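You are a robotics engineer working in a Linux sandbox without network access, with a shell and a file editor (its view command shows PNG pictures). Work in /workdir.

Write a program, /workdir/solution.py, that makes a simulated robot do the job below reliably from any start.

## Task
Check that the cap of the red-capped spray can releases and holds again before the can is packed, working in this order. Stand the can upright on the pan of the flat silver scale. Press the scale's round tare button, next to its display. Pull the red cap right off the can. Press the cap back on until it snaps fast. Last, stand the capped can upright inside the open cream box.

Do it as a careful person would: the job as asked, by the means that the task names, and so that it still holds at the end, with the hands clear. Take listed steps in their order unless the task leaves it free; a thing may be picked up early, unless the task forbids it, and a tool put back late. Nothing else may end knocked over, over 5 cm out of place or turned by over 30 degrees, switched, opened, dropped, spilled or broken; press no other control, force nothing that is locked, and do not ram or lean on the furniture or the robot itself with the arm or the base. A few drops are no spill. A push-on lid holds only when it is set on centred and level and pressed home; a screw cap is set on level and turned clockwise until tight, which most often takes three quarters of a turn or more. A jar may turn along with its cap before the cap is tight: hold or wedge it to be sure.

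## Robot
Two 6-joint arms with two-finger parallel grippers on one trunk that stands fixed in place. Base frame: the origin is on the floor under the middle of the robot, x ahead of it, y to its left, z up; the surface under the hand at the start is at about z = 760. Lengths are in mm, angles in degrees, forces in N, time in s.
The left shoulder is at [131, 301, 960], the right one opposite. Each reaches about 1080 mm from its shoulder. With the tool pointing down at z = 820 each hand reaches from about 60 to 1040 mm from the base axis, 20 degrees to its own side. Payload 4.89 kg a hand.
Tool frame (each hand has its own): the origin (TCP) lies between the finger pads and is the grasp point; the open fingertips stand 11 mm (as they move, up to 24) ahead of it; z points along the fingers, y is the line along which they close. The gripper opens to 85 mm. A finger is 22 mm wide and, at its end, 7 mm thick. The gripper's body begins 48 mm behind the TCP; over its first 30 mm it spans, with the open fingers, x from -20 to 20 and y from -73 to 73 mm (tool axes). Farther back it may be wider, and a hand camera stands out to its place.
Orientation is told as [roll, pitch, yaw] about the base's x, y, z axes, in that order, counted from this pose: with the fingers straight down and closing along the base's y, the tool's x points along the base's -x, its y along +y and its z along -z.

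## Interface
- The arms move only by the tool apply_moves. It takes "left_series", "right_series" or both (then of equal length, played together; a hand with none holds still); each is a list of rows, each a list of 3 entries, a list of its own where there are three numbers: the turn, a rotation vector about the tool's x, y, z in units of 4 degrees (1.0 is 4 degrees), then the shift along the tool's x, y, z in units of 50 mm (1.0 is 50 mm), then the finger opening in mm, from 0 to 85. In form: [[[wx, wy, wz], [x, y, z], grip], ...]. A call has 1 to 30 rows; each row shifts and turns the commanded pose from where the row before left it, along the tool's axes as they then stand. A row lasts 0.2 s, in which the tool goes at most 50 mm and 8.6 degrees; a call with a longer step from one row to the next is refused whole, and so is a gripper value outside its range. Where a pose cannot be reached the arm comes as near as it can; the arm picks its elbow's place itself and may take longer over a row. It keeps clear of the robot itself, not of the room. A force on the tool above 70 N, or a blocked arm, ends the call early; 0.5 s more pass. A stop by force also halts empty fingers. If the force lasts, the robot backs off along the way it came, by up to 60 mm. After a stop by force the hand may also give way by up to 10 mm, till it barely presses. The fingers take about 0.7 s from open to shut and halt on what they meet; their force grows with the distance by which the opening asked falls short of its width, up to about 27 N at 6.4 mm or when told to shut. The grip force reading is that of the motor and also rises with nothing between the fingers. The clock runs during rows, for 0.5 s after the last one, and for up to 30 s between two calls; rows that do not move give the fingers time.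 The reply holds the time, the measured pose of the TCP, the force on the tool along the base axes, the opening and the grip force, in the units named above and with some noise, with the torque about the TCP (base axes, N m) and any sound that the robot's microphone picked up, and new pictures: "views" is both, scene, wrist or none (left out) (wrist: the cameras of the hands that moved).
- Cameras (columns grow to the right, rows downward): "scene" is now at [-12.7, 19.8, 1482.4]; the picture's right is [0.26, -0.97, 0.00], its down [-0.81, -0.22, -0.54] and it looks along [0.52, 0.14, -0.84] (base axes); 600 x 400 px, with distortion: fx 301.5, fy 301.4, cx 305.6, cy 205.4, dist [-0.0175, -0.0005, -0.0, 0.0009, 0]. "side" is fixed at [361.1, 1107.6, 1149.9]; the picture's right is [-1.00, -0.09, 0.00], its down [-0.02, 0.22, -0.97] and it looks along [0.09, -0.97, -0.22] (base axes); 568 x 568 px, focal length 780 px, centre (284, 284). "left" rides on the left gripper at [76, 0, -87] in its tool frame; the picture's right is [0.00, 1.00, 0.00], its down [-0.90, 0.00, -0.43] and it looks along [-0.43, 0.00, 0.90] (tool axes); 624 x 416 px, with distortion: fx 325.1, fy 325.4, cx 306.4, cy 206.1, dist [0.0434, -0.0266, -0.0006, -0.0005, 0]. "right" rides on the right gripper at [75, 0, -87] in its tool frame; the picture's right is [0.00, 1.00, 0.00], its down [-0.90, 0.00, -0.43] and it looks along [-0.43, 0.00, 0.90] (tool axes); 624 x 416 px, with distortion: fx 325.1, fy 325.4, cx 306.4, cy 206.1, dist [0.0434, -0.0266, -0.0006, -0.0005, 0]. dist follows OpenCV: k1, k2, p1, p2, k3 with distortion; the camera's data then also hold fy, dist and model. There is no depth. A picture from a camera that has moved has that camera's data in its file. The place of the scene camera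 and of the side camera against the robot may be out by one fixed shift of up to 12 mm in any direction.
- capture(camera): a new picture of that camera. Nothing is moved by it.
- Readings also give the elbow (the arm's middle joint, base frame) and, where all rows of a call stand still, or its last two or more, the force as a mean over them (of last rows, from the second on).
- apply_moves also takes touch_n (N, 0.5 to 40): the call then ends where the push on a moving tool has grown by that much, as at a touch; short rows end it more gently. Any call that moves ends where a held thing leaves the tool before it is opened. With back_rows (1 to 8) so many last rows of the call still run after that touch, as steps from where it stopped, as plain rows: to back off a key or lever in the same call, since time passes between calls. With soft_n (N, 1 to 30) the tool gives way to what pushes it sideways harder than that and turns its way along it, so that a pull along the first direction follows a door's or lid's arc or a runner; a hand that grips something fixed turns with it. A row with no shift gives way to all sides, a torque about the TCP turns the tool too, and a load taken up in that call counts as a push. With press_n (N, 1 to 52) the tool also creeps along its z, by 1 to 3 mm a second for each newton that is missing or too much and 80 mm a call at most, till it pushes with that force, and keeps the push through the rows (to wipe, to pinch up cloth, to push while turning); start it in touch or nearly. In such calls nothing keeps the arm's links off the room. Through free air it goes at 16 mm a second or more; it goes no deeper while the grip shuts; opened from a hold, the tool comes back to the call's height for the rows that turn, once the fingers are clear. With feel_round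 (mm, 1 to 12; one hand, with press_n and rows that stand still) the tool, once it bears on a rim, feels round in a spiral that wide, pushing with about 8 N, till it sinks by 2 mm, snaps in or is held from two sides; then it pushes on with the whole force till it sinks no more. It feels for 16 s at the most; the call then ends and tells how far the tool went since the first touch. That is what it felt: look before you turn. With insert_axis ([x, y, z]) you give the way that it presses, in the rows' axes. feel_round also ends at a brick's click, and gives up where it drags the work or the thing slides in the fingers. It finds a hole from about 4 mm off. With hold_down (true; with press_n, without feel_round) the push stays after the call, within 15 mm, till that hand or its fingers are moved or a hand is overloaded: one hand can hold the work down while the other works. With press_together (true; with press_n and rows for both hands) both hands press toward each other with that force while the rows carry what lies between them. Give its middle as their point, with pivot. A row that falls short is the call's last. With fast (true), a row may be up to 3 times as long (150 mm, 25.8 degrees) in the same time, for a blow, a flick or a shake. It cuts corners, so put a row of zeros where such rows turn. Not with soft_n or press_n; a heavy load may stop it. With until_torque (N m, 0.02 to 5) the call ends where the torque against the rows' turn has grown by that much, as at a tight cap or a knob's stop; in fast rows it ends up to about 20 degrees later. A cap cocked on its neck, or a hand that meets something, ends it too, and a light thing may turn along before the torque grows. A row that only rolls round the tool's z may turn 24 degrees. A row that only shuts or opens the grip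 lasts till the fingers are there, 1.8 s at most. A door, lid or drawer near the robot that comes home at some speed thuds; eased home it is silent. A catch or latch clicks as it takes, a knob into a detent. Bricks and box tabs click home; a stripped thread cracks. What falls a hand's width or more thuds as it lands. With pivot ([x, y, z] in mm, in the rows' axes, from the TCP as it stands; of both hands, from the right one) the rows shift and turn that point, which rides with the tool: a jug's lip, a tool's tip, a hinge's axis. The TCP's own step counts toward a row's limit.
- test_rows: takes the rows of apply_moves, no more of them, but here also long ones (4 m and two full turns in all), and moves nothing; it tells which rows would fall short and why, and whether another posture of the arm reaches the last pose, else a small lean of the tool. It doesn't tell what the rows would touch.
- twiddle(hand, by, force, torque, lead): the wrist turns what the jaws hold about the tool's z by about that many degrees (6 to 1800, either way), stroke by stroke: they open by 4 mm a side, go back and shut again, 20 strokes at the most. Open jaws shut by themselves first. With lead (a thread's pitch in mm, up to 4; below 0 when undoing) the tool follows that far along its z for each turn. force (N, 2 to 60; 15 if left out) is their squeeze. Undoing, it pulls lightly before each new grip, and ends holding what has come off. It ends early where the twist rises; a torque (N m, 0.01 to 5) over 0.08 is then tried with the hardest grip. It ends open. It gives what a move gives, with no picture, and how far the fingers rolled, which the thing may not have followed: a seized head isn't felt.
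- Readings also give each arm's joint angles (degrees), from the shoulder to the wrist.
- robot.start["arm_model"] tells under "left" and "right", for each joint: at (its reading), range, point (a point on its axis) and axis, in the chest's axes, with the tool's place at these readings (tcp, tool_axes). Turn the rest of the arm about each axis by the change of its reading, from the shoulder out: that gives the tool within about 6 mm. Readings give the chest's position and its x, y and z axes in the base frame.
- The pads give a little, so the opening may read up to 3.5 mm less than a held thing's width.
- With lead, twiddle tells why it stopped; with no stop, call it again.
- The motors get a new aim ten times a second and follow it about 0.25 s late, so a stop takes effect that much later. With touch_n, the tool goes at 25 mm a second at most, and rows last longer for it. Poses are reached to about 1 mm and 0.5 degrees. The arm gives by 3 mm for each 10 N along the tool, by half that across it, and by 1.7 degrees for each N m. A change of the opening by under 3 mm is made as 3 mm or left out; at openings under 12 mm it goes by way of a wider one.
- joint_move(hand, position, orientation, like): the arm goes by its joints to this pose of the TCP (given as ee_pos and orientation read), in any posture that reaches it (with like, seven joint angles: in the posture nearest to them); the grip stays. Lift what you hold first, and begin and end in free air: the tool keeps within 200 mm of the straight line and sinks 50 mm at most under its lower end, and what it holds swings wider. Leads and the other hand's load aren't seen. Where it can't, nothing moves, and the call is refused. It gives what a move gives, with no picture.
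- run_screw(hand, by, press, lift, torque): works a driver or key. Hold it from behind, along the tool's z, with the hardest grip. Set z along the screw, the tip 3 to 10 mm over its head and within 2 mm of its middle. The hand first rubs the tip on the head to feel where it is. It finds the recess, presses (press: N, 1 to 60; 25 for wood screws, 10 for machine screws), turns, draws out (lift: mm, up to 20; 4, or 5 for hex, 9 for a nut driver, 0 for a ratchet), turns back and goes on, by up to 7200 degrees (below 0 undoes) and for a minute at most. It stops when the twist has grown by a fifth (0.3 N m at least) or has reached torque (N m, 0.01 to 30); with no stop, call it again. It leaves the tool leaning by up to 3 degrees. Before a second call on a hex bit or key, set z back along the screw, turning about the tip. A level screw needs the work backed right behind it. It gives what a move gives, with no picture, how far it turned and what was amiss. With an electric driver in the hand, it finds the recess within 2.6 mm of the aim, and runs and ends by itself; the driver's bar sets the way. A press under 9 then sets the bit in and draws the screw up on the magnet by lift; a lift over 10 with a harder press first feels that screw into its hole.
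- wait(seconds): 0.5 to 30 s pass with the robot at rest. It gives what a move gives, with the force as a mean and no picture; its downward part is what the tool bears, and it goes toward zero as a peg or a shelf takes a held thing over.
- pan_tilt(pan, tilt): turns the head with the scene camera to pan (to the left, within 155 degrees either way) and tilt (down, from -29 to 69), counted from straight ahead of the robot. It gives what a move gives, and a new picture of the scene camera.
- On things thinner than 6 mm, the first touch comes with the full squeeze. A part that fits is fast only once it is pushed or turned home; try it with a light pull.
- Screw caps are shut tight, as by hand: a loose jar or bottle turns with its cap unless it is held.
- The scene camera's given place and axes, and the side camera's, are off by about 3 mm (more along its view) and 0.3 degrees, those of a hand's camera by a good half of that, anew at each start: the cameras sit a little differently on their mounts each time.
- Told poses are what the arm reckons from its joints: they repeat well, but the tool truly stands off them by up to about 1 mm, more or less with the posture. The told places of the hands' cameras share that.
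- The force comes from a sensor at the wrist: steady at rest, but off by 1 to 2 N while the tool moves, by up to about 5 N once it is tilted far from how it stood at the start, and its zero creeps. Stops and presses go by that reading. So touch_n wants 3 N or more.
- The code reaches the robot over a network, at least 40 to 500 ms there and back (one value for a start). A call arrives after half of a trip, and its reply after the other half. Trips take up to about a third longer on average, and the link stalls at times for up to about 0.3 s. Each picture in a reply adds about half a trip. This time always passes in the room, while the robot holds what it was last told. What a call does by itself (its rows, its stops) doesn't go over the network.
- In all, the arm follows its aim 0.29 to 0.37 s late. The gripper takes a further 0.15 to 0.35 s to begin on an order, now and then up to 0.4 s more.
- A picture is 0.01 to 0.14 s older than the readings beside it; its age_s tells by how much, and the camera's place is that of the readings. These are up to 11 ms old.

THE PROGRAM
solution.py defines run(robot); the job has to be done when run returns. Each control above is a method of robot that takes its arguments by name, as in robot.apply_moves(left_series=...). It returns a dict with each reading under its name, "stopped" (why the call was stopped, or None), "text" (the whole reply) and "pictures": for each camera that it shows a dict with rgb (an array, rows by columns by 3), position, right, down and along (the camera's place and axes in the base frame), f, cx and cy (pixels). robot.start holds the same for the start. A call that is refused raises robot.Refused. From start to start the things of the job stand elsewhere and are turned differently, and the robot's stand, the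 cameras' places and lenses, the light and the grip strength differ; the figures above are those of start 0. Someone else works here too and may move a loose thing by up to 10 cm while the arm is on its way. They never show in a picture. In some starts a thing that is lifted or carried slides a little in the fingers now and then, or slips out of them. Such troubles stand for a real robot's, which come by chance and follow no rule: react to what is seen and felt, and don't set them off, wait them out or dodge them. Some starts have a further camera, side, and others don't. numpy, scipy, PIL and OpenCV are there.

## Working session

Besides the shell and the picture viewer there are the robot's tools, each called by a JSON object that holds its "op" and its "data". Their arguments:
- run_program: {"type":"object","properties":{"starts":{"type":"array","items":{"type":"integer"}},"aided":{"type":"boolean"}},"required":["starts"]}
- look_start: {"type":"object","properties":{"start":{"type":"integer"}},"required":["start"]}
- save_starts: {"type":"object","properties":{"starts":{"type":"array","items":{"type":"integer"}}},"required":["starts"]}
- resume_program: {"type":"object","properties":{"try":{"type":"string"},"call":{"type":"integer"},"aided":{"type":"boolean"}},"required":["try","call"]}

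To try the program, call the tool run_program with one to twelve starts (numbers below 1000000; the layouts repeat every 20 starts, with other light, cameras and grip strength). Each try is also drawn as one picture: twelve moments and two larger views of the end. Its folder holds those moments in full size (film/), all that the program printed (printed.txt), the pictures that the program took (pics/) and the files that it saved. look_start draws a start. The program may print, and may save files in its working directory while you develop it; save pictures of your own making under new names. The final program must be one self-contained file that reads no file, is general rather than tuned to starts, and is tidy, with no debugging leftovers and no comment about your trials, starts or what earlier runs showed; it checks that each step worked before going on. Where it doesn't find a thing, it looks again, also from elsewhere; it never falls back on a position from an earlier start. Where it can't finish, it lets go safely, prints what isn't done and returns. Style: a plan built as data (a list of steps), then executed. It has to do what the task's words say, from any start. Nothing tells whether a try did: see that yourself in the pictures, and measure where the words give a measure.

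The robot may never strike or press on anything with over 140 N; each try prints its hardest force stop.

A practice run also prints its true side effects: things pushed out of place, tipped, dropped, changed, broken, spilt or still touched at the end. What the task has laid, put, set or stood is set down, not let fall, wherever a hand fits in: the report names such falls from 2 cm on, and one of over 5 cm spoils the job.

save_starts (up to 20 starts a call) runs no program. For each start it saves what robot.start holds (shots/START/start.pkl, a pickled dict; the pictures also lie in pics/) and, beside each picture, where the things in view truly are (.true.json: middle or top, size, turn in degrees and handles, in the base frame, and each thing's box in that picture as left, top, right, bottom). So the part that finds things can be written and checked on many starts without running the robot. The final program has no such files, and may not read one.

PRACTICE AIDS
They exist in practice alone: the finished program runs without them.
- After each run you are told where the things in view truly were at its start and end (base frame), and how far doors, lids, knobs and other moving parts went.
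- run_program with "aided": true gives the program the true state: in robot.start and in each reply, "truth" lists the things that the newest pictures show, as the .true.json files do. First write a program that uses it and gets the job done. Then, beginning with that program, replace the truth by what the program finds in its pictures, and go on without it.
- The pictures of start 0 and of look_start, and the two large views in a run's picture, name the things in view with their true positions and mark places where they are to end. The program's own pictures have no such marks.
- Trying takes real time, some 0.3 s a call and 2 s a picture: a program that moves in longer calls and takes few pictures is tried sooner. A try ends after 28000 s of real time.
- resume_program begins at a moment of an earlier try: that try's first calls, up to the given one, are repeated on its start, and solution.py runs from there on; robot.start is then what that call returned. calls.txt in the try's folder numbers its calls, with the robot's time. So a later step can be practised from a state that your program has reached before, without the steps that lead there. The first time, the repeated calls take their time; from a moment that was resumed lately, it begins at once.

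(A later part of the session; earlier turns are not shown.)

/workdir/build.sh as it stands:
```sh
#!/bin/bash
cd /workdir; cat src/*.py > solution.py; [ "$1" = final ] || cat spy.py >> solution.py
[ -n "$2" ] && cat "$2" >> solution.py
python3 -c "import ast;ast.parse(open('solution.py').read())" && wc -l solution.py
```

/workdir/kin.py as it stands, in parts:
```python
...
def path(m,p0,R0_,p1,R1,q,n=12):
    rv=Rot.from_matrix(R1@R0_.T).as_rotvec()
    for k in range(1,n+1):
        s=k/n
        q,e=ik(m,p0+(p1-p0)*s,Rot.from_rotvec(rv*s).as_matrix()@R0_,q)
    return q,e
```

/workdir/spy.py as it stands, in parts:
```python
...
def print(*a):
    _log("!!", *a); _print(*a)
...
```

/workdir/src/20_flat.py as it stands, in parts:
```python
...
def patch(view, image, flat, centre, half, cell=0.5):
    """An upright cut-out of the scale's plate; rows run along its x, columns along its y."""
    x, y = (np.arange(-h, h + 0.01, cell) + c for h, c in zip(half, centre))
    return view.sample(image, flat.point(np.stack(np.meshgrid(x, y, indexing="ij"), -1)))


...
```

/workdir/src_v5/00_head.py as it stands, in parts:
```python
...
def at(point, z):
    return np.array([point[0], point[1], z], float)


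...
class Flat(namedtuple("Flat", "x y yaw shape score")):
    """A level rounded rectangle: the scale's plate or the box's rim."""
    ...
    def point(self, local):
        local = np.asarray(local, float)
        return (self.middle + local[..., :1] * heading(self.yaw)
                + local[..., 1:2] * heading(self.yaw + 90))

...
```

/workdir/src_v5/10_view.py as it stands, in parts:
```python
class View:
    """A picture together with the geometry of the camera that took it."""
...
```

```bash
cd /workdir && cp -r src src_v6 && ./build.sh final && grep -nE 'open\(|_log|truth|FAULT|pickle|imwrite' solution.py; python3 -m pyflakes solution.py 2>&1 | head; cp solution.py final_b.py; tail -15 solution.py
```

```text
1537 solution.py
python3.13: No module named pyflakes
        except Trouble as trouble:
            print(f"{step.words}: {trouble}")
    return False


def run(robot):
    job = Job(robot)
    for number, step in enumerate(PLAN):
        if not carry_out(job, step):
            for hand in (job.right, job.left):
                with suppress(Trouble):
                    job.let_go(hand)
            print("Not done:", "; ".join(left.words for left in PLAN[number:]))
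            return
    print("Done: the capped can stands in the box.")
```

{"op": "run_program", "data": {"starts": [60,61,62,63,64,65,66,67,68,69], "aided": false}}

```text
start 60: the program ran to its end; ended at 267 s after 121 calls; force stops 0; side effects: none; picture: runs/035_start60/film.png
truly, at the start (base frame, mm): penetrating oil can middle [307.0, 282.0, 841.0], turned -118.0 degrees; kitchen scale pan top [518.0, 320.0, 778.0], turned -90.0 degrees; kitchen scale tare button middle [414.0, 265.0, 779.0], slid to -0.0 (shut 0.0, open 2.0); A-marked box top [571.0, -222.0, 763.0], turned 172.0 degrees; A-marked box front latch middle [710.0, -241.0, 911.0], turned to 165.0 degrees (shut 0.0, open 165.0); grey latch tongue middle [720.0, -242.0, 904.0], turned to 0.0 degrees (shut 0.0, open 20.0); A-marked box middle [571.0, -222.0, 848.0], turned 172.0 degrees; A-marked box rear latch middle [432.0, -203.0, 911.0], turned to 165.0 degrees (shut 0.0, open 165.0); grey latch tongue middle [422.0, -202.0, 904.0], turned to 0.0 degrees (shut 0.0, open 20.0); collar grip middle [846.0, -412.0, 802.0], turned to -0.0 degrees (shut 0.0, open 40.0); collar grip middle [831.0, -383.0, 775.0], turned to -0.0 degrees (shut 0.0, open 40.0); spring collar middle [826.0, -420.0, 791.0], turned 163.0 degrees; spring collar middle [827.0, -407.0, 771.0], turned -134.0 degrees; lid middle [307.0, 282.0, 913.0], turned -118.0 degrees; kitchen scale middle [500.0, 320.0, 769.0], turned -90.0 degrees; collar grip middle [887.0, -431.0, 782.0], turned to -0.0 degrees (shut 0.0, open 40.0)
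truly, at the end (base frame, mm): penetrating oil can middle [575.0, -226.0, 844.0], turned -64.0 degrees; kitchen scale pan top [518.0, 320.0, 778.0], turned -90.0 degrees; kitchen scale tare button middle [414.0, 265.0, 779.0], slid to -0.0 (shut 0.0, open 2.0); A-marked box rear latch middle [432.0, -203.0, 911.0], turned to 165.0 degrees (shut 0.0, open 165.0); lid middle [575.0, -226.0, 916.0], turned -64.0 degrees; grey latch tongue middle [422.0, -202.0, 904.0], turned to 0.0 degrees (shut 0.0, open 20.0); kitchen scale middle [500.0, 320.0, 769.0], turned -90.0 degrees
truly, parts that move: kitchen scale tare button slides from 0 (shut) to 2 (open) mm: -0 at the start, -0 to 1.5 on the way, -0 at the end; A-marked box front latch turns from 0 (shut) to 165 (open) degrees: 165 at the start, 165 to 165 on the way, 165 at the end; grey latch tongue turns from 0 (shut) to 20 (open) degrees: 0 at the start, 0 to 0 on the way, 0 at the end; A-marked box rear latch turns from 0 (shut) to 165 (open) degrees: 165 at the start, 165 to 165 on the way, 165 at the end; grey latch tongue turns from 0 (shut) to 20 (open) degrees: 0 at the start, 0 to 0 on the way, 0 at the end; collar grip turns from 0 (shut) to 40 (open) degrees: -0 at the start, -0 to -0 on the way, -0 at the end; collar grip turns from 0 (shut) to 40 (open) degrees: -0 at the start, -0 to -0 on the way, -0 at the end; collar grip turns from 0 (shut) to 40 (open) degrees: -0 at the start, -0 to -0 on the way, -0 at the end
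Done: the capped can stands in the box.

start 61: the program ran to its end; ended at 264 s after 137 calls; force stops 0; side effects: none; picture: runs/035_start61/film.png
truly, at the start (base frame, mm): penetrating oil can middle [305.0, -101.0, 841.0], turned 124.0 degrees; kitchen scale pan top [518.0, 320.0, 778.0], turned -90.0 degrees; kitchen scale tare button middle [414.0, 265.0, 779.0], slid to -0.0 (shut 0.0, open 2.0); A-marked box top [552.0, -168.0, 763.0], turned 6.0 degrees; A-marked box front latch middle [412.0, -184.0, 911.0], turned to 165.0 degrees (shut 0.0, open 165.0); A-marked box middle [552.0, -168.0, 848.0], turned 6.0 degrees; grey latch tongue middle [403.0, -185.0, 904.0], turned to 0.0 degrees (shut 0.0, open 20.0); kitchen scale middle [500.0, 320.0, 769.0], turned -90.0 degrees; loading pin middle [840.0, 320.0, 855.0], turned -70.0 degrees; lid middle [305.0, -101.0, 913.0], turned 124.0 degrees; collar grip middle [831.0, -383.0, 775.0], turned to -0.0 degrees (shut 0.0, open 40.0); collar grip middle [846.0, -412.0, 802.0], turned to -0.0 degrees (shut 0.0, open 40.0); spring collar middle [826.0, -420.0, 791.0], turned 163.0 degrees; spring collar middle [827.0, -407.0, 771.0], turned -134.0 degrees; grey strap end middle [877.0, -106.0, 771.0], turned to -0.0 degrees (shut 0.0, open 33.0)
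truly, at the end (base frame, mm): penetrating oil can middle [556.0, -173.0, 844.0], turned -131.0 degrees; kitchen scale pan top [518.0, 320.0, 778.0], turned -90.0 degrees; kitchen scale tare button middle [414.0, 265.0, 779.0], slid to -0.0 (shut 0.0, open 2.0); A-marked box front latch middle [412.0, -184.0, 911.0], turned to 165.0 degrees (shut 0.0, open 165.0); grey latch tongue middle [403.0, -185.0, 904.0], turned to 0.0 degrees (shut 0.0, open 20.0); kitchen scale middle [500.0, 320.0, 769.0], turned -90.0 degrees
truly, parts that move: kitchen scale tare button slides from 0 (shut) to 2 (open) mm: -0 at the start, -0 to 1.5 on the way, -0 at the end; A-marked box front latch turns from 0 (shut) to 165 (open) degrees: 165 at the start, 165 to 165 on the way, 165 at the end; grey latch tongue turns from 0 (shut) to 20 (open) degrees: 0 at the start, 0 to 0 on the way, 0 at the end; collar grip turns from 0 (shut) to 40 (open) degrees: -0 at the start, -0 to -0 on the way, -0 at the end; collar grip turns from 0 (shut) to 40 (open) degrees: -0 at the start, -0 to -0 on the way, -0 at the end; grey strap end turns from 0 (shut) to 33 (open) degrees: -0 at the start, -0 to -0 on the way, -0 at the end; grey latch tongue turns from 0 (shut) to 20 (open) degrees: 0 at the start, 0 to 0 on the way, 0 at the end; A-marked box rear latch turns from 0 (shut) to 165 (open) degrees: 165 at the start, 165 to 165 on the way, 165 at the end
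Done: the capped can stands in the box.

start 62: the program ran to its end; ended at 248 s after 125 calls; force stops 0; side effects: none; picture: runs/035_start62/film.png
truly, at the start (base frame, mm): penetrating oil can middle [426.0, -62.0, 841.0], turned 4.0 degrees; kitchen scale pan top [518.0, 270.0, 778.0], turned -90.0 degrees; kitchen scale tare button middle [414.0, 215.0, 779.0], slid to -0.0 (shut 0.0, open 2.0); A-marked box top [531.0, -390.0, 763.0], turned 98.0 degrees; A-marked box rear latch middle [511.0, -251.0, 911.0], turned to 165.0 degrees (shut 0.0, open 165.0); grey latch tongue middle [509.0, -241.0, 904.0], turned to 0.0 degrees (shut 0.0, open 20.0); lid middle [426.0, -62.0, 913.0], turned 4.0 degrees; A-marked box middle [531.0, -390.0, 848.0], turned 98.0 degrees; A-marked box front latch middle [551.0, -529.0, 911.0], turned to 165.0 degrees (shut 0.0, open 165.0); kitchen scale middle [500.0, 270.0, 769.0], turned -90.0 degrees; grey latch tongue middle [553.0, -539.0, 904.0], turned to 0.0 degrees (shut 0.0, open 20.0); loading pin middle [840.0, 270.0, 855.0], turned -70.0 degrees; grey strap end middle [877.0, -156.0, 771.0], turned to -0.0 degrees (shut 0.0, open 33.0)
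truly, at the end (base frame, mm): penetrating oil can middle [531.0, -392.0, 844.0], turned 9.0 degrees; kitchen scale pan top [518.0, 270.0, 778.0], turned -90.0 degrees; kitchen scale tare button middle [414.0, 215.0, 779.0], slid to -0.0 (shut 0.0, open 2.0); A-marked box front latch middle [551.0, -529.0, 911.0], turned to 165.0 degrees (shut 0.0, open 165.0); grey latch tongue middle [553.0, -539.0, 904.0], turned to 0.0 degrees (shut 0.0, open 20.0); lid middle [531.0, -392.0, 916.0], turned 14.0 degrees; A-marked box middle [531.0, -390.0, 848.0], turned 98.0 degrees; A-marked box rear latch middle [511.0, -251.0, 911.0], turned to 165.0 degrees (shut 0.0, open 165.0); grey latch tongue middle [509.0, -241.0, 904.0], turned to 0.0 degrees (shut 0.0, open 20.0)
truly, parts that move: kitchen scale tare button slides from 0 (shut) to 2 (open) mm: -0 at the start, -0 to 1.2 on the way, -0 at the end; A-marked box rear latch turns from 0 (shut) to 165 (open) degrees: 165 at the start, 165 to 165 on the way, 165 at the end; grey latch tongue turns from 0 (shut) to 20 (open) degrees: 0 at the start, 0 to 0 on the way, 0 at the end; A-marked box front latch turns from 0 (shut) to 165 (open) degrees: 165 at the start, 165 to 165 on the way, 165 at the end; grey latch tongue turns from 0 (shut) to 20 (open) degrees: 0 at the start, 0 to 0 on the way, 0 at the end; grey strap end turns from 0 (shut) to 33 (open) degrees: -0 at the start, -0 to -0 on the way, -0 at the end; A-marked box lid handle slides from 0 (shut) to 22 (open) mm: -0 at the start, -0 to -0 on the way, -0 at the end; grey latch tongue turns from 0 (shut) to 20 (open) degrees: 0 at the start, 0 to 0 on the way, 0 at the end
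Done: the capped can stands in the box.

start 63: the program ran to its end; ended at 238 s after 125 calls; force stops 0; side effects: none; picture: runs/035_start63/film.png
truly, at the start (base frame, mm): penetrating oil can middle [363.0, 116.0, 841.0], turned -39.0 degrees; kitchen scale pan top [518.0, 320.0, 778.0], turned -90.0 degrees; kitchen scale tare button middle [414.0, 265.0, 779.0], slid to -0.0 (shut 0.0, open 2.0); A-marked box top [467.0, -251.0, 763.0], turned -21.0 degrees; lid middle [363.0, 116.0, 913.0], turned -39.0 degrees; A-marked box front latch middle [335.0, -202.0, 911.0], turned to 165.0 degrees (shut 0.0, open 165.0); grey latch tongue middle [326.0, -198.0, 904.0], turned to 0.0 degrees (shut 0.0, open 20.0); kitchen scale middle [500.0, 320.0, 769.0], turned -90.0 degrees; A-marked box middle [467.0, -251.0, 848.0], turned -21.0 degrees; A-marked box rear latch middle [599.0, -300.0, 911.0], turned to 165.0 degrees (shut 0.0, open 165.0); grey latch tongue middle [608.0, -304.0, 904.0], turned to 0.0 degrees (shut 0.0, open 20.0)
truly, at the end (base frame, mm): penetrating oil can middle [453.0, -250.0, 844.0], turned 18.0 degrees; kitchen scale pan top [518.0, 320.0, 778.0], turned -90.0 degrees; kitchen scale tare button middle [414.0, 265.0, 779.0], slid to -0.0 (shut 0.0, open 2.0); lid middle [453.0, -250.0, 916.0], turned 18.0 degrees; A-marked box rear latch middle [599.0, -300.0, 911.0], turned to 165.0 degrees (shut 0.0, open 165.0); grey latch tongue middle [608.0, -304.0, 904.0], turned to 0.0 degrees (shut 0.0, open 20.0); A-marked box middle [467.0, -251.0, 848.0], turned -21.0 degrees; A-marked box front latch middle [335.0, -202.0, 911.0], turned to 165.0 degrees (shut 0.0, open 165.0); grey latch tongue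 middle [326.0, -198.0, 904.0], turned to 0.0 degrees (shut 0.0, open 20.0); kitchen scale middle [500.0, 320.0, 769.0], turned -90.0 degrees
truly, parts that move: kitchen scale tare button slides from 0 (shut) to 2 (open) mm: -0 at the start, -0 to 1.3 on the way, -0 at the end; A-marked box front latch turns from 0 (shut) to 165 (open) degrees: 165 at the start, 165 to 165 on the way, 165 at the end; grey latch tongue turns from 0 (shut) to 20 (open) degrees: 0 at the start, 0 to 0 on the way, 0 at the end; A-marked box rear latch turns from 0 (shut) to 165 (open) degrees: 165 at the start, 165 to 165 on the way, 165 at the end; grey latch tongue turns from 0 (shut) to 20 (open) degrees: 0 at the start, 0 to 0 on the way, 0 at the end; collar grip turns from 0 (shut) to 40 (open) degrees: -0 at the start, -0 to -0 on the way, -0 at the end; collar grip turns from 0 (shut) to 40 (open) degrees: -0 at the start, -0 to -0 on the way, -0 at the end; collar grip turns from 0 (shut) to 40 (open) degrees: -0 at the start, -0 to -0 on the way, -0 at the end
Done: the capped can stands in the box.

start 64: the program ran to its end; ended at 228 s after 125 calls; force stops 0; side effects: none; picture: runs/035_start64/film.png
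truly, at the start (base frame, mm): penetrating oil can middle [330.0, 68.0, 841.0], turned 92.0 degrees; kitchen scale pan top [568.0, 320.0, 778.0], turned -90.0 degrees; kitchen scale tare button middle [464.0, 265.0, 779.0], slid to -0.0 (shut 0.0, open 2.0); A-marked box top [523.0, -148.0, 763.0], turned -85.0 degrees; A-marked box front latch middle [510.0, -8.0, 911.0], turned to 165.0 degrees (shut 0.0, open 165.0); grey latch tongue middle [509.0, 2.0, 904.0], turned to 0.0 degrees (shut 0.0, open 20.0); A-marked box rear latch middle [536.0, -288.0, 911.0], turned to 165.0 degrees (shut 0.0, open 165.0); A-marked box middle [523.0, -148.0, 848.0], turned -85.0 degrees; grey latch tongue middle [537.0, -298.0, 904.0], turned to 0.0 degrees (shut 0.0, open 20.0); lid middle [330.0, 68.0, 913.0], turned 92.0 degrees; kitchen scale middle [550.0, 320.0, 769.0], turned -90.0 degrees
truly, at the end (base frame, mm): penetrating oil can middle [523.0, -150.0, 844.0], turned 95.0 degrees; kitchen scale pan top [568.0, 320.0, 778.0], turned -90.0 degrees; kitchen scale tare button middle [464.0, 265.0, 779.0], slid to -0.0 (shut 0.0, open 2.0); grey latch tongue middle [537.0, -298.0, 904.0], turned to 0.0 degrees (shut 0.0, open 20.0); A-marked box rear latch middle [536.0, -288.0, 911.0], turned to 165.0 degrees (shut 0.0, open 165.0)
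truly, parts that move: kitchen scale tare button slides from 0 (shut) to 2 (open) mm: -0 at the start, -0 to 1 on the way, -0 at the end; A-marked box front latch turns from 0 (shut) to 165 (open) degrees: 165 at the start, 165 to 165 on the way, 165 at the end; grey latch tongue turns from 0 (shut) to 20 (open) degrees: 0 at the start, 0 to 0 on the way, 0 at the end; A-marked box rear latch turns from 0 (shut) to 165 (open) degrees: 165 at the start, 165 to 165 on the way, 165 at the end; grey latch tongue turns from 0 (shut) to 20 (open) degrees: 0 at the start, 0 to 0 on the way, 0 at the end; grey latch tongue turns from 0 (shut) to 20 (open) degrees: 0 at the start, 0 to 0 on the way, 0 at the end; grey strap end turns from 0 (shut) to 33 (open) degrees: -0 at the start, -0 to -0 on the way, -0 at the end
Done: the capped can stands in the box.

start 65: the program ran to its end; ended at 257 s after 135 calls; force stops 0; side effects: none; picture: runs/035_start65/film.png
truly, at the start (base frame, mm): penetrating oil can middle [538.0, 94.0, 841.0], turned -7.0 degrees; kitchen scale pan top [568.0, 270.0, 778.0], turned -90.0 degrees; kitchen scale tare button middle [464.0, 215.0, 779.0], slid to -0.0 (shut 0.0, open 2.0); A-marked box top [520.0, -194.0, 763.0], turned 69.0 degrees; grey latch tongue middle [575.0, -54.0, 904.0], turned to 0.0 degrees (shut 0.0, open 20.0); A-marked box middle [520.0, -194.0, 848.0], turned 69.0 degrees; A-marked box front latch middle [469.0, -325.0, 911.0], turned to 165.0 degrees (shut 0.0, open 165.0); grey latch tongue middle [465.0, -334.0, 904.0], turned to 0.0 degrees (shut 0.0, open 20.0); lid middle [538.0, 94.0, 913.0], turned -7.0 degrees; kitchen scale middle [550.0, 270.0, 769.0], turned -90.0 degrees
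truly, at the end (base frame, mm): penetrating oil can middle [519.0, -199.0, 844.0], turned -46.0 degrees; kitchen scale pan top [568.0, 270.0, 778.0], turned -90.0 degrees; kitchen scale tare button middle [464.0, 215.0, 779.0], slid to -0.0 (shut 0.0, open 2.0); grey latch tongue middle [465.0, -334.0, 904.0], turned to 0.0 degrees (shut 0.0, open 20.0); A-marked box front latch middle [469.0, -325.0, 911.0], turned to 165.0 degrees (shut 0.0, open 165.0); lid middle [519.0, -199.0, 916.0], turned -48.0 degrees
truly, parts that move: kitchen scale tare button slides from 0 (shut) to 2 (open) mm: -0 at the start, -0 to 1.3 on the way, -0 at the end; grey latch tongue turns from 0 (shut) to 20 (open) degrees: 0 at the start, 0 to 0 on the way, 0 at the end; A-marked box front latch turns from 0 (shut) to 165 (open) degrees: 165 at the start, 165 to 165 on the way, 165 at the end; grey latch tongue turns from 0 (shut) to 20 (open) degrees: 0 at the start, 0 to 0 on the way, 0 at the end; grey latch tongue turns from 0 (shut) to 20 (open) degrees: 0 at the start, 0 to 0 on the way, 0 at the end; A-marked box rear latch turns from 0 (shut) to 165 (open) degrees: 165 at the start, 165 to 165 on the way, 165 at the end; grey strap end turns from 0 (shut) to 33 (open) degrees: -0 at the start, -0 to -0 on the way, -0 at the end
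Done: the capped can stands in the box.

start 66: the program ran to its end; ended at 236 s after 126 calls; force stops 0; side effects: none; picture: runs/035_start66/film.png
truly, at the start (base frame, mm): penetrating oil can middle [350.0, -168.0, 841.0], turned 2.0 degrees; kitchen scale pan top [568.0, 220.0, 778.0], turned -90.0 degrees; kitchen scale tare button middle [464.0, 165.0, 779.0], slid to -0.0 (shut 0.0, open 2.0); A-marked box top [545.0, -383.0, 763.0], turned -29.0 degrees; A-marked box rear latch middle [669.0, -450.0, 911.0], turned to 165.0 degrees (shut 0.0, open 165.0); grey latch tongue middle [677.0, -455.0, 904.0], turned to 0.0 degrees (shut 0.0, open 20.0); A-marked box front latch middle [421.0, -316.0, 911.0], turned to 165.0 degrees (shut 0.0, open 165.0); grey latch tongue middle [413.0, -311.0, 904.0], turned to 0.0 degrees (shut 0.0, open 20.0); A-marked box middle [545.0, -383.0, 848.0], turned -29.0 degrees; kitchen scale middle [550.0, 220.0, 769.0], turned -90.0 degrees; lid middle [350.0, -168.0, 913.0], turned 2.0 degrees; loading pin middle [890.0, 220.0, 855.0], turned -70.0 degrees
truly, at the end (base frame, mm): penetrating oil can middle [545.0, -380.0, 844.0], turned 76.0 degrees; kitchen scale pan top [568.0, 220.0, 778.0], turned -90.0 degrees; kitchen scale tare button middle [464.0, 165.0, 779.0], slid to -0.0 (shut 0.0, open 2.0); lid middle [545.0, -380.0, 916.0], turned 76.0 degrees; A-marked box front latch middle [421.0, -316.0, 911.0], turned to 165.0 degrees (shut 0.0, open 165.0); grey latch tongue middle [413.0, -311.0, 904.0], turned to 0.0 degrees (shut 0.0, open 20.0); A-marked box rear latch middle [669.0, -450.0, 911.0], turned to 165.0 degrees (shut 0.0, open 165.0); grey latch tongue middle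 [677.0, -455.0, 904.0], turned to 0.0 degrees (shut 0.0, open 20.0); A-marked box middle [545.0, -383.0, 848.0], turned -29.0 degrees
truly, parts that move: kitchen scale tare button slides from 0 (shut) to 2 (open) mm: -0 at the start, -0 to 1.5 on the way, -0 at the end; A-marked box rear latch turns from 0 (shut) to 165 (open) degrees: 165 at the start, 165 to 165 on the way, 165 at the end; grey latch tongue turns from 0 (shut) to 20 (open) degrees: 0 at the start, 0 to 0 on the way, 0 at the end; A-marked box front latch turns from 0 (shut) to 165 (open) degrees: 165 at the start, 165 to 165 on the way, 165 at the end; grey latch tongue turns from 0 (shut) to 20 (open) degrees: 0 at the start, 0 to 0 on the way, 0 at the end; grey strap end turns from 0 (shut) to 33 (open) degrees: -0 at the start, -0 to -0 on the way, -0 at the end; collar grip turns from 0 (shut) to 40 (open) degrees: -0 at the start, -0 to -0 on the way, -0 at the end; collar grip turns from 0 (shut) to 40 (open) degrees: -0 at the start, -0 to -0 on the way, -0 at the end
Done: the capped can stands in the box.

start 67: the program ran to its end; ended at 240 s after 124 calls; force stops 0; side effects: none; picture: runs/035_start67/film.png
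truly, at the start (base frame, mm): penetrating oil can middle [429.0, -51.0, 841.0], turned -145.0 degrees; kitchen scale pan top [518.0, 270.0, 778.0], turned -90.0 degrees; kitchen scale tare button middle [414.0, 215.0, 779.0], slid to -0.0 (shut 0.0, open 2.0); A-marked box top [523.0, -299.0, 763.0], turned 83.0 degrees; A-marked box rear latch middle [540.0, -160.0, 911.0], turned to 165.0 degrees (shut 0.0, open 165.0); grey latch tongue middle [542.0, -150.0, 904.0], turned to 0.0 degrees (shut 0.0, open 20.0); lid middle [429.0, -51.0, 913.0], turned -145.0 degrees; A-marked box middle [523.0, -299.0, 848.0], turned 83.0 degrees; A-marked box front latch middle [506.0, -439.0, 911.0], turned to 165.0 degrees (shut 0.0, open 165.0); grey latch tongue middle [504.0, -448.0, 904.0], turned to 0.0 degrees (shut 0.0, open 20.0); kitchen scale middle [500.0, 270.0, 769.0], turned -90.0 degrees; loading pin middle [840.0, 270.0, 855.0], turned -70.0 degrees
truly, at the end (base frame, mm): penetrating oil can middle [523.0, -302.0, 844.0], turned -156.0 degrees; kitchen scale pan top [518.0, 270.0, 778.0], turned -90.0 degrees; kitchen scale tare button middle [414.0, 215.0, 779.0], slid to -0.0 (shut 0.0, open 2.0); A-marked box front latch middle [506.0, -439.0, 911.0], turned to 165.0 degrees (shut 0.0, open 165.0); grey latch tongue middle [504.0, -448.0, 904.0], turned to 0.0 degrees (shut 0.0, open 20.0); lid middle [523.0, -302.0, 916.0], turned -155.0 degrees; A-marked box middle [523.0, -299.0, 848.0], turned 83.0 degrees
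truly, parts that move: kitchen scale tare button slides from 0 (shut) to 2 (open) mm: -0 at the start, -0 to 1.3 on the way, -0 at the end; A-marked box rear latch turns from 0 (shut) to 165 (open) degrees: 165 at the start, 165 to 165 on the way, 165 at the end; grey latch tongue turns from 0 (shut) to 20 (open) degrees: 0 at the start, 0 to 0 on the way, 0 at the end; A-marked box front latch turns from 0 (shut) to 165 (open) degrees: 165 at the start, 165 to 165 on the way, 165 at the end; grey latch tongue turns from 0 (shut) to 20 (open) degrees: 0 at the start, 0 to 0 on the way, 0 at the end; grey latch tongue turns from 0 (shut) to 20 (open) degrees: 0 at the start, 0 to 0 on the way, 0 at the end; grey strap end turns from 0 (shut) to 33 (open) degrees: -0 at the start, -0 to -0 on the way, -0 at the end; collar grip turns from 0 (shut) to 40 (open) degrees: -0 at the start, -0 to -0 on the way, -0 at the end
Done: the capped can stands in the box.

start 68: the program ran to its end; ended at 246 s after 124 calls; force stops 0; side effects: none; picture: runs/035_start68/film.png
truly, at the start (base frame, mm): penetrating oil can middle [296.0, 56.0, 841.0], turned 12.0 degrees; kitchen scale pan top [518.0, 220.0, 778.0], turned -90.0 degrees; kitchen scale tare button middle [414.0, 165.0, 779.0], slid to -0.0 (shut 0.0, open 2.0); A-marked box top [596.0, -349.0, 763.0], turned 99.0 degrees; A-marked box rear latch middle [574.0, -210.0, 911.0], turned to 165.0 degrees (shut 0.0, open 165.0); grey latch tongue middle [572.0, -201.0, 904.0], turned to 0.0 degrees (shut 0.0, open 20.0); A-marked box middle [596.0, -349.0, 848.0], turned 99.0 degrees; A-marked box front latch middle [618.0, -488.0, 911.0], turned to 165.0 degrees (shut 0.0, open 165.0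); grey latch tongue middle [620.0, -497.0, 904.0], turned to 0.0 degrees (shut 0.0, open 20.0); kitchen scale middle [500.0, 220.0, 769.0], turned -90.0 degrees; lid middle [296.0, 56.0, 913.0], turned 12.0 degrees; loading pin middle [840.0, 220.0, 855.0], turned -70.0 degrees
truly, at the end (base frame, mm): penetrating oil can middle [595.0, -349.0, 844.0], turned 21.0 degrees; kitchen scale pan top [518.0, 220.0, 778.0], turned -90.0 degrees; kitchen scale tare button middle [414.0, 165.0, 779.0], slid to -0.0 (shut 0.0, open 2.0); A-marked box front latch middle [618.0, -488.0, 911.0], turned to 165.0 degrees (shut 0.0, open 165.0); grey latch tongue middle [620.0, -497.0, 904.0], turned to 0.0 degrees (shut 0.0, open 20.0); lid middle [595.0, -349.0, 916.0], turned 21.0 degrees; A-marked box middle [596.0, -349.0, 848.0], turned 99.0 degrees; A-marked box rear latch middle [574.0, -210.0, 911.0], turned to 165.0 degrees (shut 0.0, open 165.0)
truly, parts that move: kitchen scale tare button slides from 0 (shut) to 2 (open) mm: -0 at the start, -0 to 1.1 on the way, -0 at the end; A-marked box rear latch turns from 0 (shut) to 165 (open) degrees: 165 at the start, 165 to 165 on the way, 165 at the end; grey latch tongue turns from 0 (shut) to 20 (open) degrees: 0 at the start, 0 to 0 on the way, 0 at the end; A-marked box front latch turns from 0 (shut) to 165 (open) degrees: 165 at the start, 165 to 165 on the way, 165 at the end; grey latch tongue turns from 0 (shut) to 20 (open) degrees: 0 at the start, 0 to 0 on the way, 0 at the end; grey latch tongue turns from 0 (shut) to 20 (open) degrees: 0 at the start, 0 to 0 on the way, 0 at the end; grey strap end turns from 0 (shut) to 33 (open) degrees: -0 at the start, -0 to -0 on the way, -0 at the end; A-marked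 box lid handle slides from 0 (shut) to 22 (open) mm: -0 at the start, -0 to -0 on the way, -0 at the end
Done: the capped can stands in the box.

start 69: the program ran to its end; ended at 224 s after 124 calls; force stops 0; side effects: none; picture: runs/035_start69/film.png
truly, at the start (base frame, mm): penetrating oil can middle [461.0, 63.0, 841.0], turned 117.0 degrees; kitchen scale pan top [518.0, 220.0, 778.0], turned -90.0 degrees; kitchen scale tare button middle [414.0, 165.0, 779.0], slid to -0.0 (shut 0.0, open 2.0); A-marked box top [545.0, -404.0, 763.0], turned -90.0 degrees; A-marked box front latch middle [544.0, -263.0, 911.0], turned to 165.0 degrees (shut 0.0, open 165.0); grey latch tongue middle [544.0, -254.0, 904.0], turned to 0.0 degrees (shut 0.0, open 20.0); lid middle [461.0, 63.0, 913.0], turned 117.0 degrees; A-marked box middle [545.0, -404.0, 848.0], turned -90.0 degrees; kitchen scale middle [500.0, 220.0, 769.0], turned -90.0 degrees; loading pin middle [840.0, 220.0, 855.0], turned -70.0 degrees; A-marked box rear latch middle [546.0, -545.0, 911.0], turned to 165.0 degrees (shut 0.0, open 165.0); grey latch tongue middle [546.0, -554.0, 904.0], turned to 0.0 degrees (shut 0.0, open 20.0)
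truly, at the end (base frame, mm): penetrating oil can middle [544.0, -403.0, 844.0], turned 102.0 degrees; kitchen scale pan top [518.0, 220.0, 778.0], turned -90.0 degrees; kitchen scale tare button middle [414.0, 165.0, 779.0], slid to -0.0 (shut 0.0, open 2.0); A-marked box rear latch middle [546.0, -545.0, 911.0], turned to 165.0 degrees (shut 0.0, open 165.0); grey latch tongue middle [546.0, -554.0, 904.0], turned to 0.0 degrees (shut 0.0, open 20.0); lid middle [544.0, -403.0, 916.0], turned 102.0 degrees; A-marked box middle [545.0, -404.0, 848.0], turned -90.0 degrees; A-marked box front latch middle [544.0, -263.0, 911.0], turned to 165.0 degrees (shut 0.0, open 165.0); grey latch tongue middle [544.0, -254.0, 904.0], turned to 0.0 degrees (shut 0.0, open 20.0)
truly, parts that move: kitchen scale tare button slides from 0 (shut) to 2 (open) mm: -0 at the start, -0 to 1.4 on the way, -0 at the end; A-marked box front latch turns from 0 (shut) to 165 (open) degrees: 165 at the start, 165 to 165 on the way, 165 at the end; grey latch tongue turns from 0 (shut) to 20 (open) degrees: 0 at the start, 0 to 0 on the way, 0 at the end; A-marked box rear latch turns from 0 (shut) to 165 (open) degrees: 165 at the start, 165 to 165 on the way, 165 at the end; grey latch tongue turns from 0 (shut) to 20 (open) degrees: 0 at the start, 0 to 0 on the way, 0 at the end; grey latch tongue turns from 0 (shut) to 20 (open) degrees: 0 at the start, 0 to 0 on the way, 0 at the end; grey strap end turns from 0 (shut) to 33 (open) degrees: -0 at the start, -0 to -0 on the way, -0 at the end; A-marked box lid handle slides from 0 (shut) to 22 (open) mm: -0 at the start, -0 to -0 on the way, -0 at the end
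Done: the capped can stands in the box.
```

```bash
cd /workdir && cmp solution.py final_b.py && echo same && ls runs/035_start64 runs/035_start64/film runs/035_start64/pics && for d in runs/035_*; do echo "$d: $(cat $d/printed.txt | tr '\n' '|')"; done; head -20 runs/035_start64/calls.txt
```

```text
same
runs/035_start64:
calls.txt
film
film.png
pics
printed.txt
solution.py

runs/035_start64/film:
00_0s.png
01_12s.png
02_32s.png
03_45s.png
04_61s.png
05_80s.png
06_106s.png
07_128s.png
08_152s.png
09_171s.png
10_202s.png
11_228s.png

runs/035_start64/pics:
000_left.json
000_left.png
000_right.json
000_right.png
000_scene.json
000_scene.png
000_side.json
000_side.png
001_scene.json
001_scene.png
005_left.json
005_left.png
009_left.json
009_left.png
011_left.json
011_left.png
017_left.json
017_left.png
020_left.json
020_left.png
022_left.json
022_left.png
025_left.json
025_left.png
028_left.json
028_left.png
032_left.json
032_left.png
037_left.json
037_left.png
040_left.json
040_left.png
043_left.json
043_left.png
047_left.json
047_left.png
053_left.json
053_left.png
058_left.json
058_left.png
061_left.json
061_left.png
065_left.json
065_left.png
069_left.json
069_left.png
074_right.json
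074_right.png
077_right.json
077_right.png
079_right.json
079_right.png
084_left.json
084_left.png
089_right.json
089_right.png
111_right.json
111_right.png
114_right.json
114_right.png
116_right.json
116_right.png
122_right.json
122_right.png
124_right.json
124_right.png
127_right.json
127_right.png
129_right.json
129_right.png
132_right.json
132_right.png
135_right.json
135_right.png
141_right.json
141_right.png
147_right.json
147_right.png
149_right.json
149_right.png
152_right.json
152_right.png
runs/035_start60: Done: the capped can stands in the box.|
runs/035_start61: Done: the capped can stands in the box.|
runs/035_start62: Done: the capped can stands in the box.|
runs/035_start63: Done: the capped can stands in the box.|
runs/035_start64: Done: the capped can stands in the box.|
runs/035_start65: Done: the capped can stands in the box.|
runs/035_start66: Done: the capped can stands in the box.|
runs/035_start67: Done: the capped can stands in the box.|
runs/035_start68: Done: the capped can stands in the box.|
runs/035_start69: Done: the capped can stands in the box.|
1 0.1 s capture
2 6.0 s apply_moves
3 7.9 s apply_moves
4 9.0 s apply_moves
5 9.3 s test_rows
6 12.0 s apply_moves
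7 13.1 s apply_moves
8 14.4 s apply_moves
9 15.5 s apply_moves
10 17.5 s test_rows
11 18.2 s test_rows
12 19.5 s apply_moves
13 20.6 s apply_moves
14 21.6 s apply_moves
15 25.5 s apply_moves
16 26.8 s apply_moves
17 28.8 s apply_moves
18 29.9 s apply_moves
19 32.5 s apply_moves
20 33.6 s apply_moves
```

View /workdir/runs/035_start64/film.png

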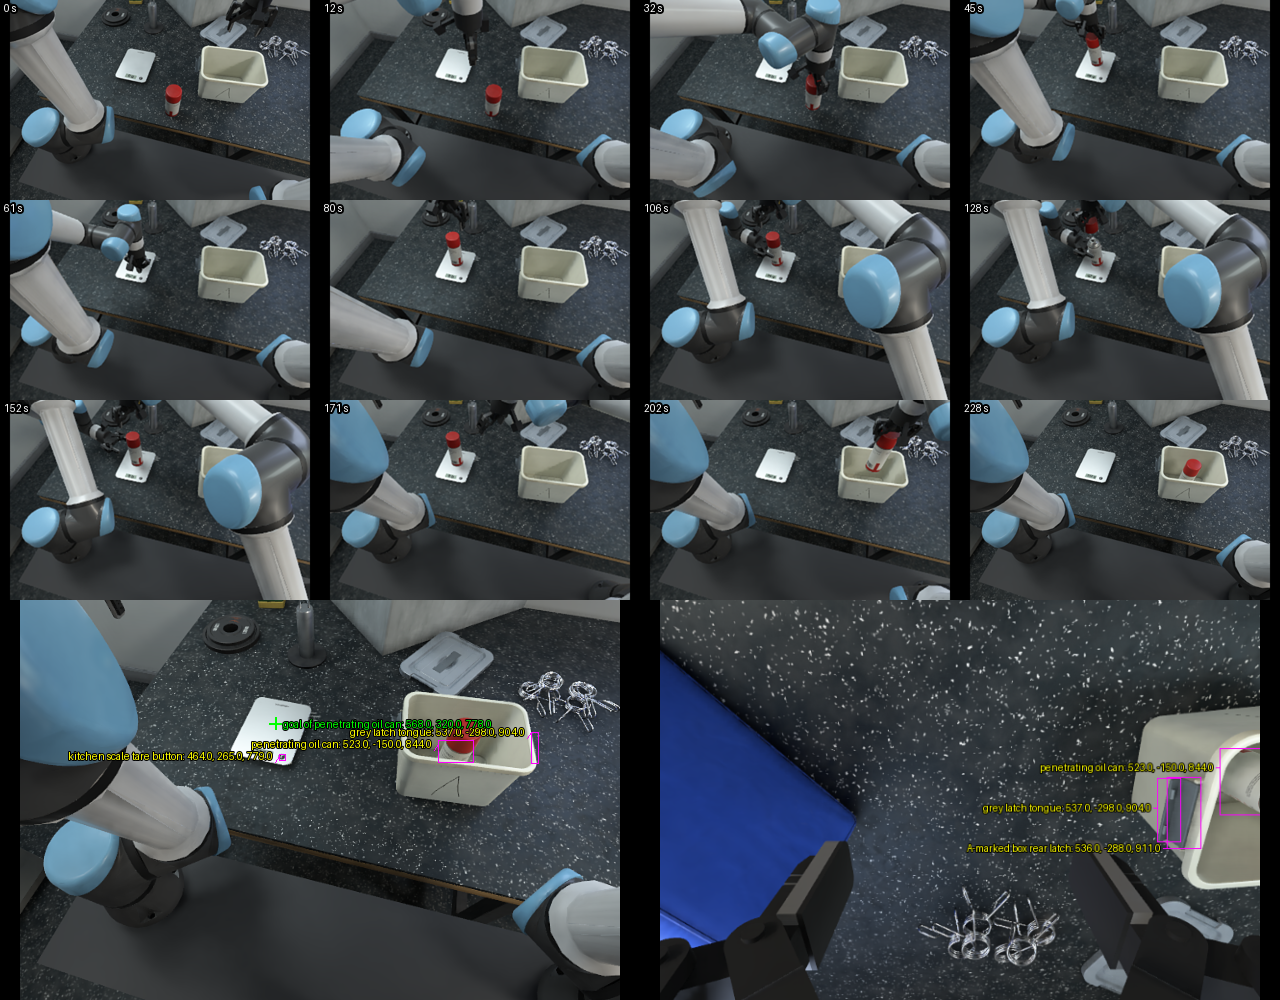

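View /workdir/runs/035_start61/film.png

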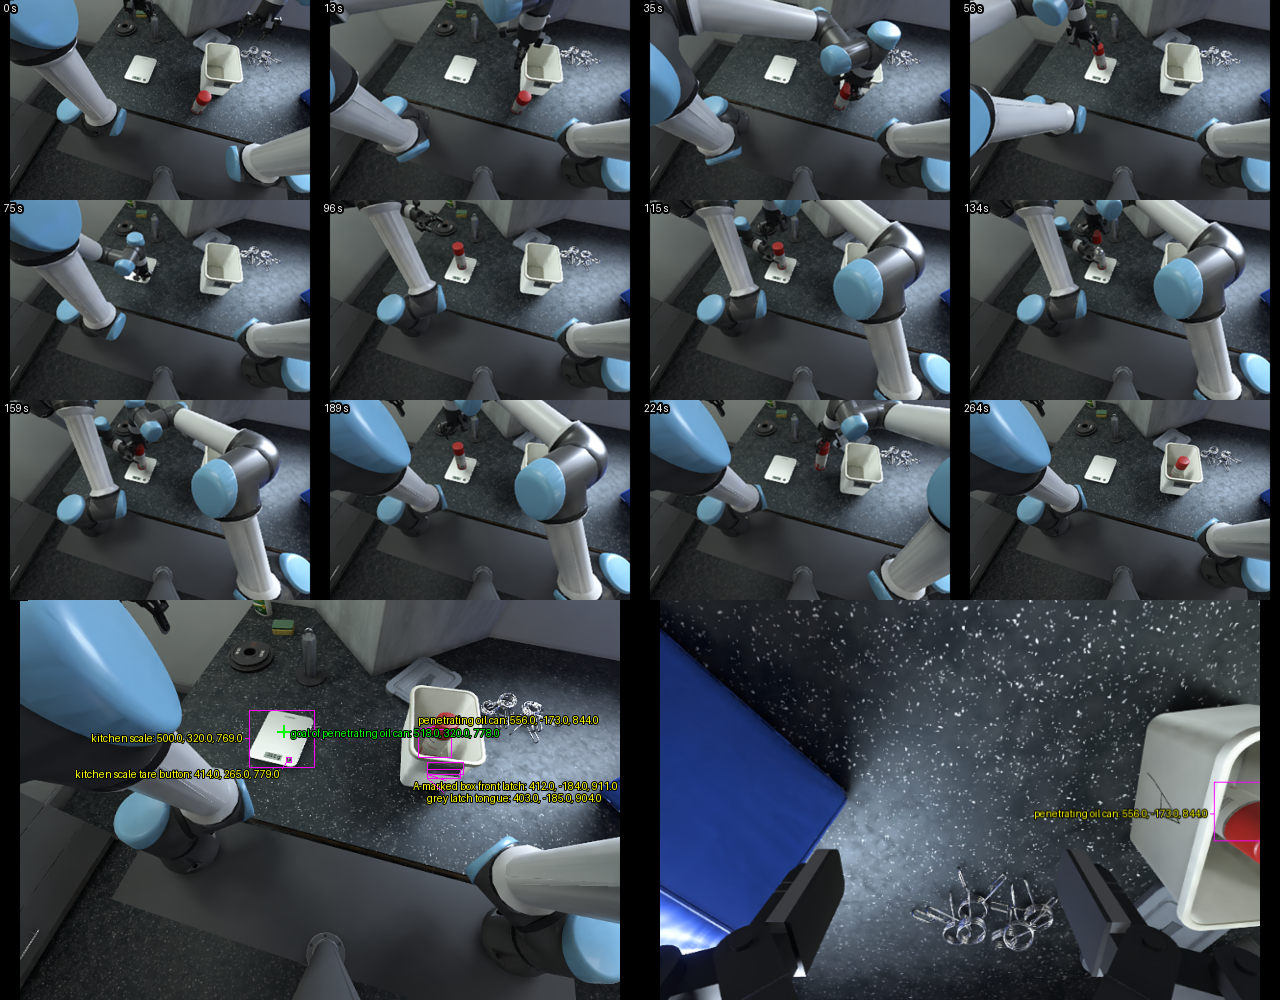

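```bash
cd /workdir && cat runs/035_start64/pics/053_left.json | head -40; grep -n wait runs/035_start6*/calls.txt; sed -n 36,52p runs/035_start64/calls.txt
```

```text
{"position": [388.6, 265.1, 936.9], "right": [-0.0006, 1.0, -0.003], "down": [0.9013, 0.0019, 0.4332], "along": [0.4332, -0.0024, -0.9013], "f": 325.1, "cx": 306.4, "cy": 206.1, "fy": 325.4, "dist": [0.0434, -0.0266, -0.0006, -0.0005, 0], "model": "radial", "age_s": 0.044}runs/035_start60/calls.txt:41:41 90.5 s wait
runs/035_start61/calls.txt:41:41 80.3 s wait
runs/035_start62/calls.txt:41:41 78.7 s wait
runs/035_start63/calls.txt:41:41 75.3 s wait
runs/035_start64/calls.txt:41:41 72.4 s wait
runs/035_start65/calls.txt:41:41 75.1 s wait
runs/035_start66/calls.txt:41:41 75.3 s wait
runs/035_start67/calls.txt:41:41 76.8 s wait
runs/035_start68/calls.txt:41:41 79.4 s wait
runs/035_start69/calls.txt:41:41 69.6 s wait
36 61.4 s apply_moves
37 62.5 s apply_moves
38 63.9 s apply_moves
39 67.5 s apply_moves
40 68.8 s apply_moves
41 72.4 s wait
42 73.5 s apply_moves
43 75.4 s apply_moves
44 75.5 s test_rows
45 77.0 s apply_moves
46 78.0 s apply_moves
47 79.5 s apply_moves
48 80.7 s apply_moves
49 87.1 s apply_moves
50 88.9 s apply_moves
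51 90.0 s apply_moves
52 96.0 s apply_moves
```

```bash
cd /workdir && cat > t_end.py <<'E'
import sys, glob, json, os, numpy as np, cv2
from PIL import Image
import final_b as S
def load(p):
    d=json.load(open(p[:-4]+'.json')); d['rgb']=np.array(Image.open(p).convert('RGB')); return S.View(d)
scales={60:(500,320),61:(500,320),62:(500,270),63:(500,320),64:(550,320),65:(550,270),66:(550,220),67:(500,270),68:(500,220),69:(500,220)}
rows=[]
for s,(x,y) in scales.items():
    sc=S.Flat(x,y,0,S.SCALE,1); b=S.at(sc.point(S.BUTTON_AT),S.BUTTON_Z)
    cuts=[]
    for p in sorted(glob.glob(f'runs/035_start{s}/pics/*_left.png')):
        v=load(p)
        if np.linalg.norm(v.origin-(b+[-76,0,157]))<30:
            c=S.patch(v,v.rgb,sc,(-85.5,-12),(14,58),0.25)[::-1,::-1].copy()
            cv2.putText(c,f'{s} {os.path.basename(p)[:3]}',(2,14),0,0.5,(255,0,0),1)
            cuts.append(c)
    print(s,len(cuts))
    rows.append(np.hstack([cuts[0],cuts[-1]]))
Image.fromarray(np.vstack(rows)).save('v/tare_035.png')
E
python3 t_end.py
```

```text
60 2
61 2
62 2
63 2
64 2
65 2
66 2
67 2
68 2
69 2
```

View /workdir/v/tare_035.png

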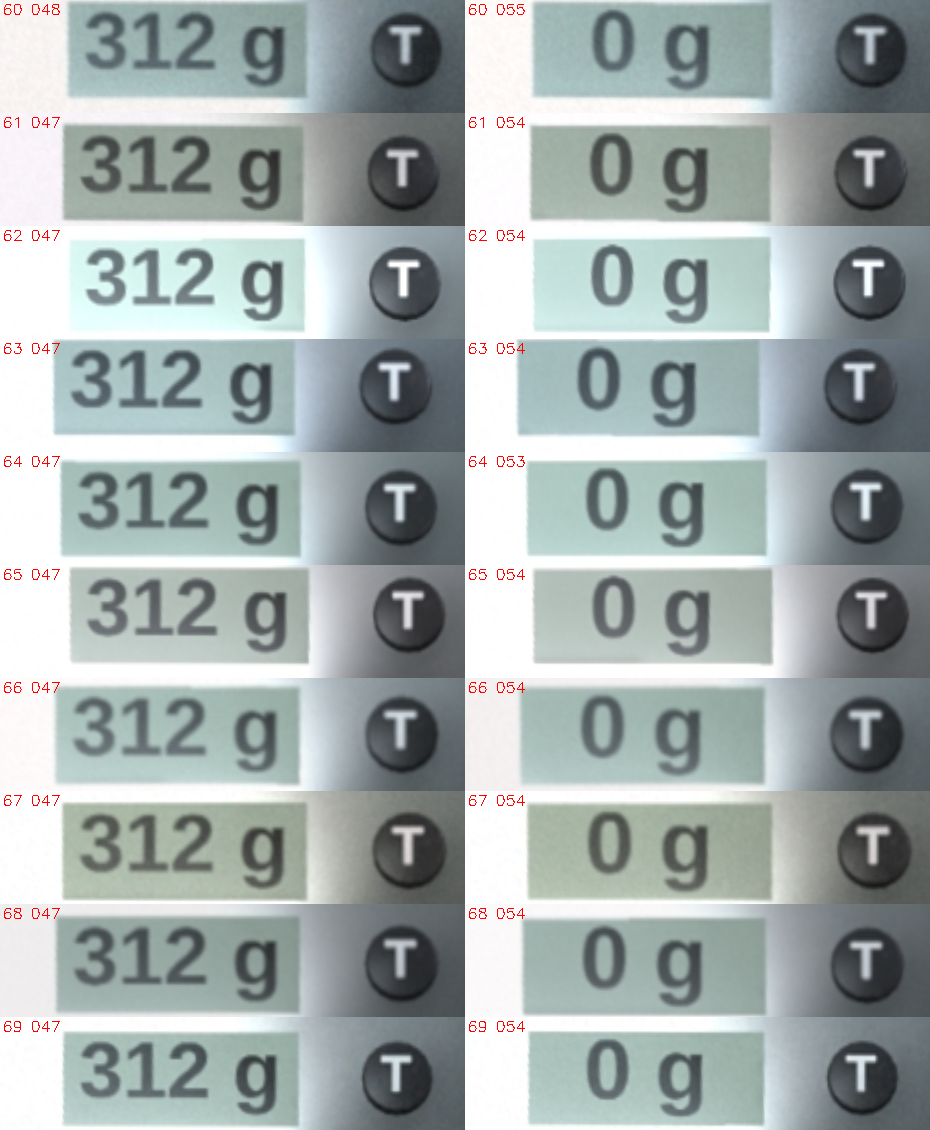

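```bash
cd /workdir && cat > t_end2.py <<'E'
import glob, json, os, numpy as np, cv2
from PIL import Image
import final_b as S
tiles=[]
for s in range(60,70):
    left=sorted(glob.glob(f'runs/035_start{s}/pics/*_left.png'))[-1]
    right=sorted(glob.glob(f'runs/035_start{s}/pics/*_right.png'))[-2]
    t=[]
    for p in (left,right):
        im=cv2.resize(np.array(Image.open(p).convert('RGB')),(312,208),interpolation=cv2.INTER_AREA)
        cv2.putText(im,f'{s} {os.path.basename(p)[:-4]}',(2,14),0,0.5,(255,255,0),1); t.append(im)
    tiles.append(np.hstack(t))
Image.fromarray(np.vstack([np.hstack(tiles[i:i+2]) for i in range(0,10,2)])).save('v/end_035.png')
E
python3 t_end2.py
```

```text
(no output)
```

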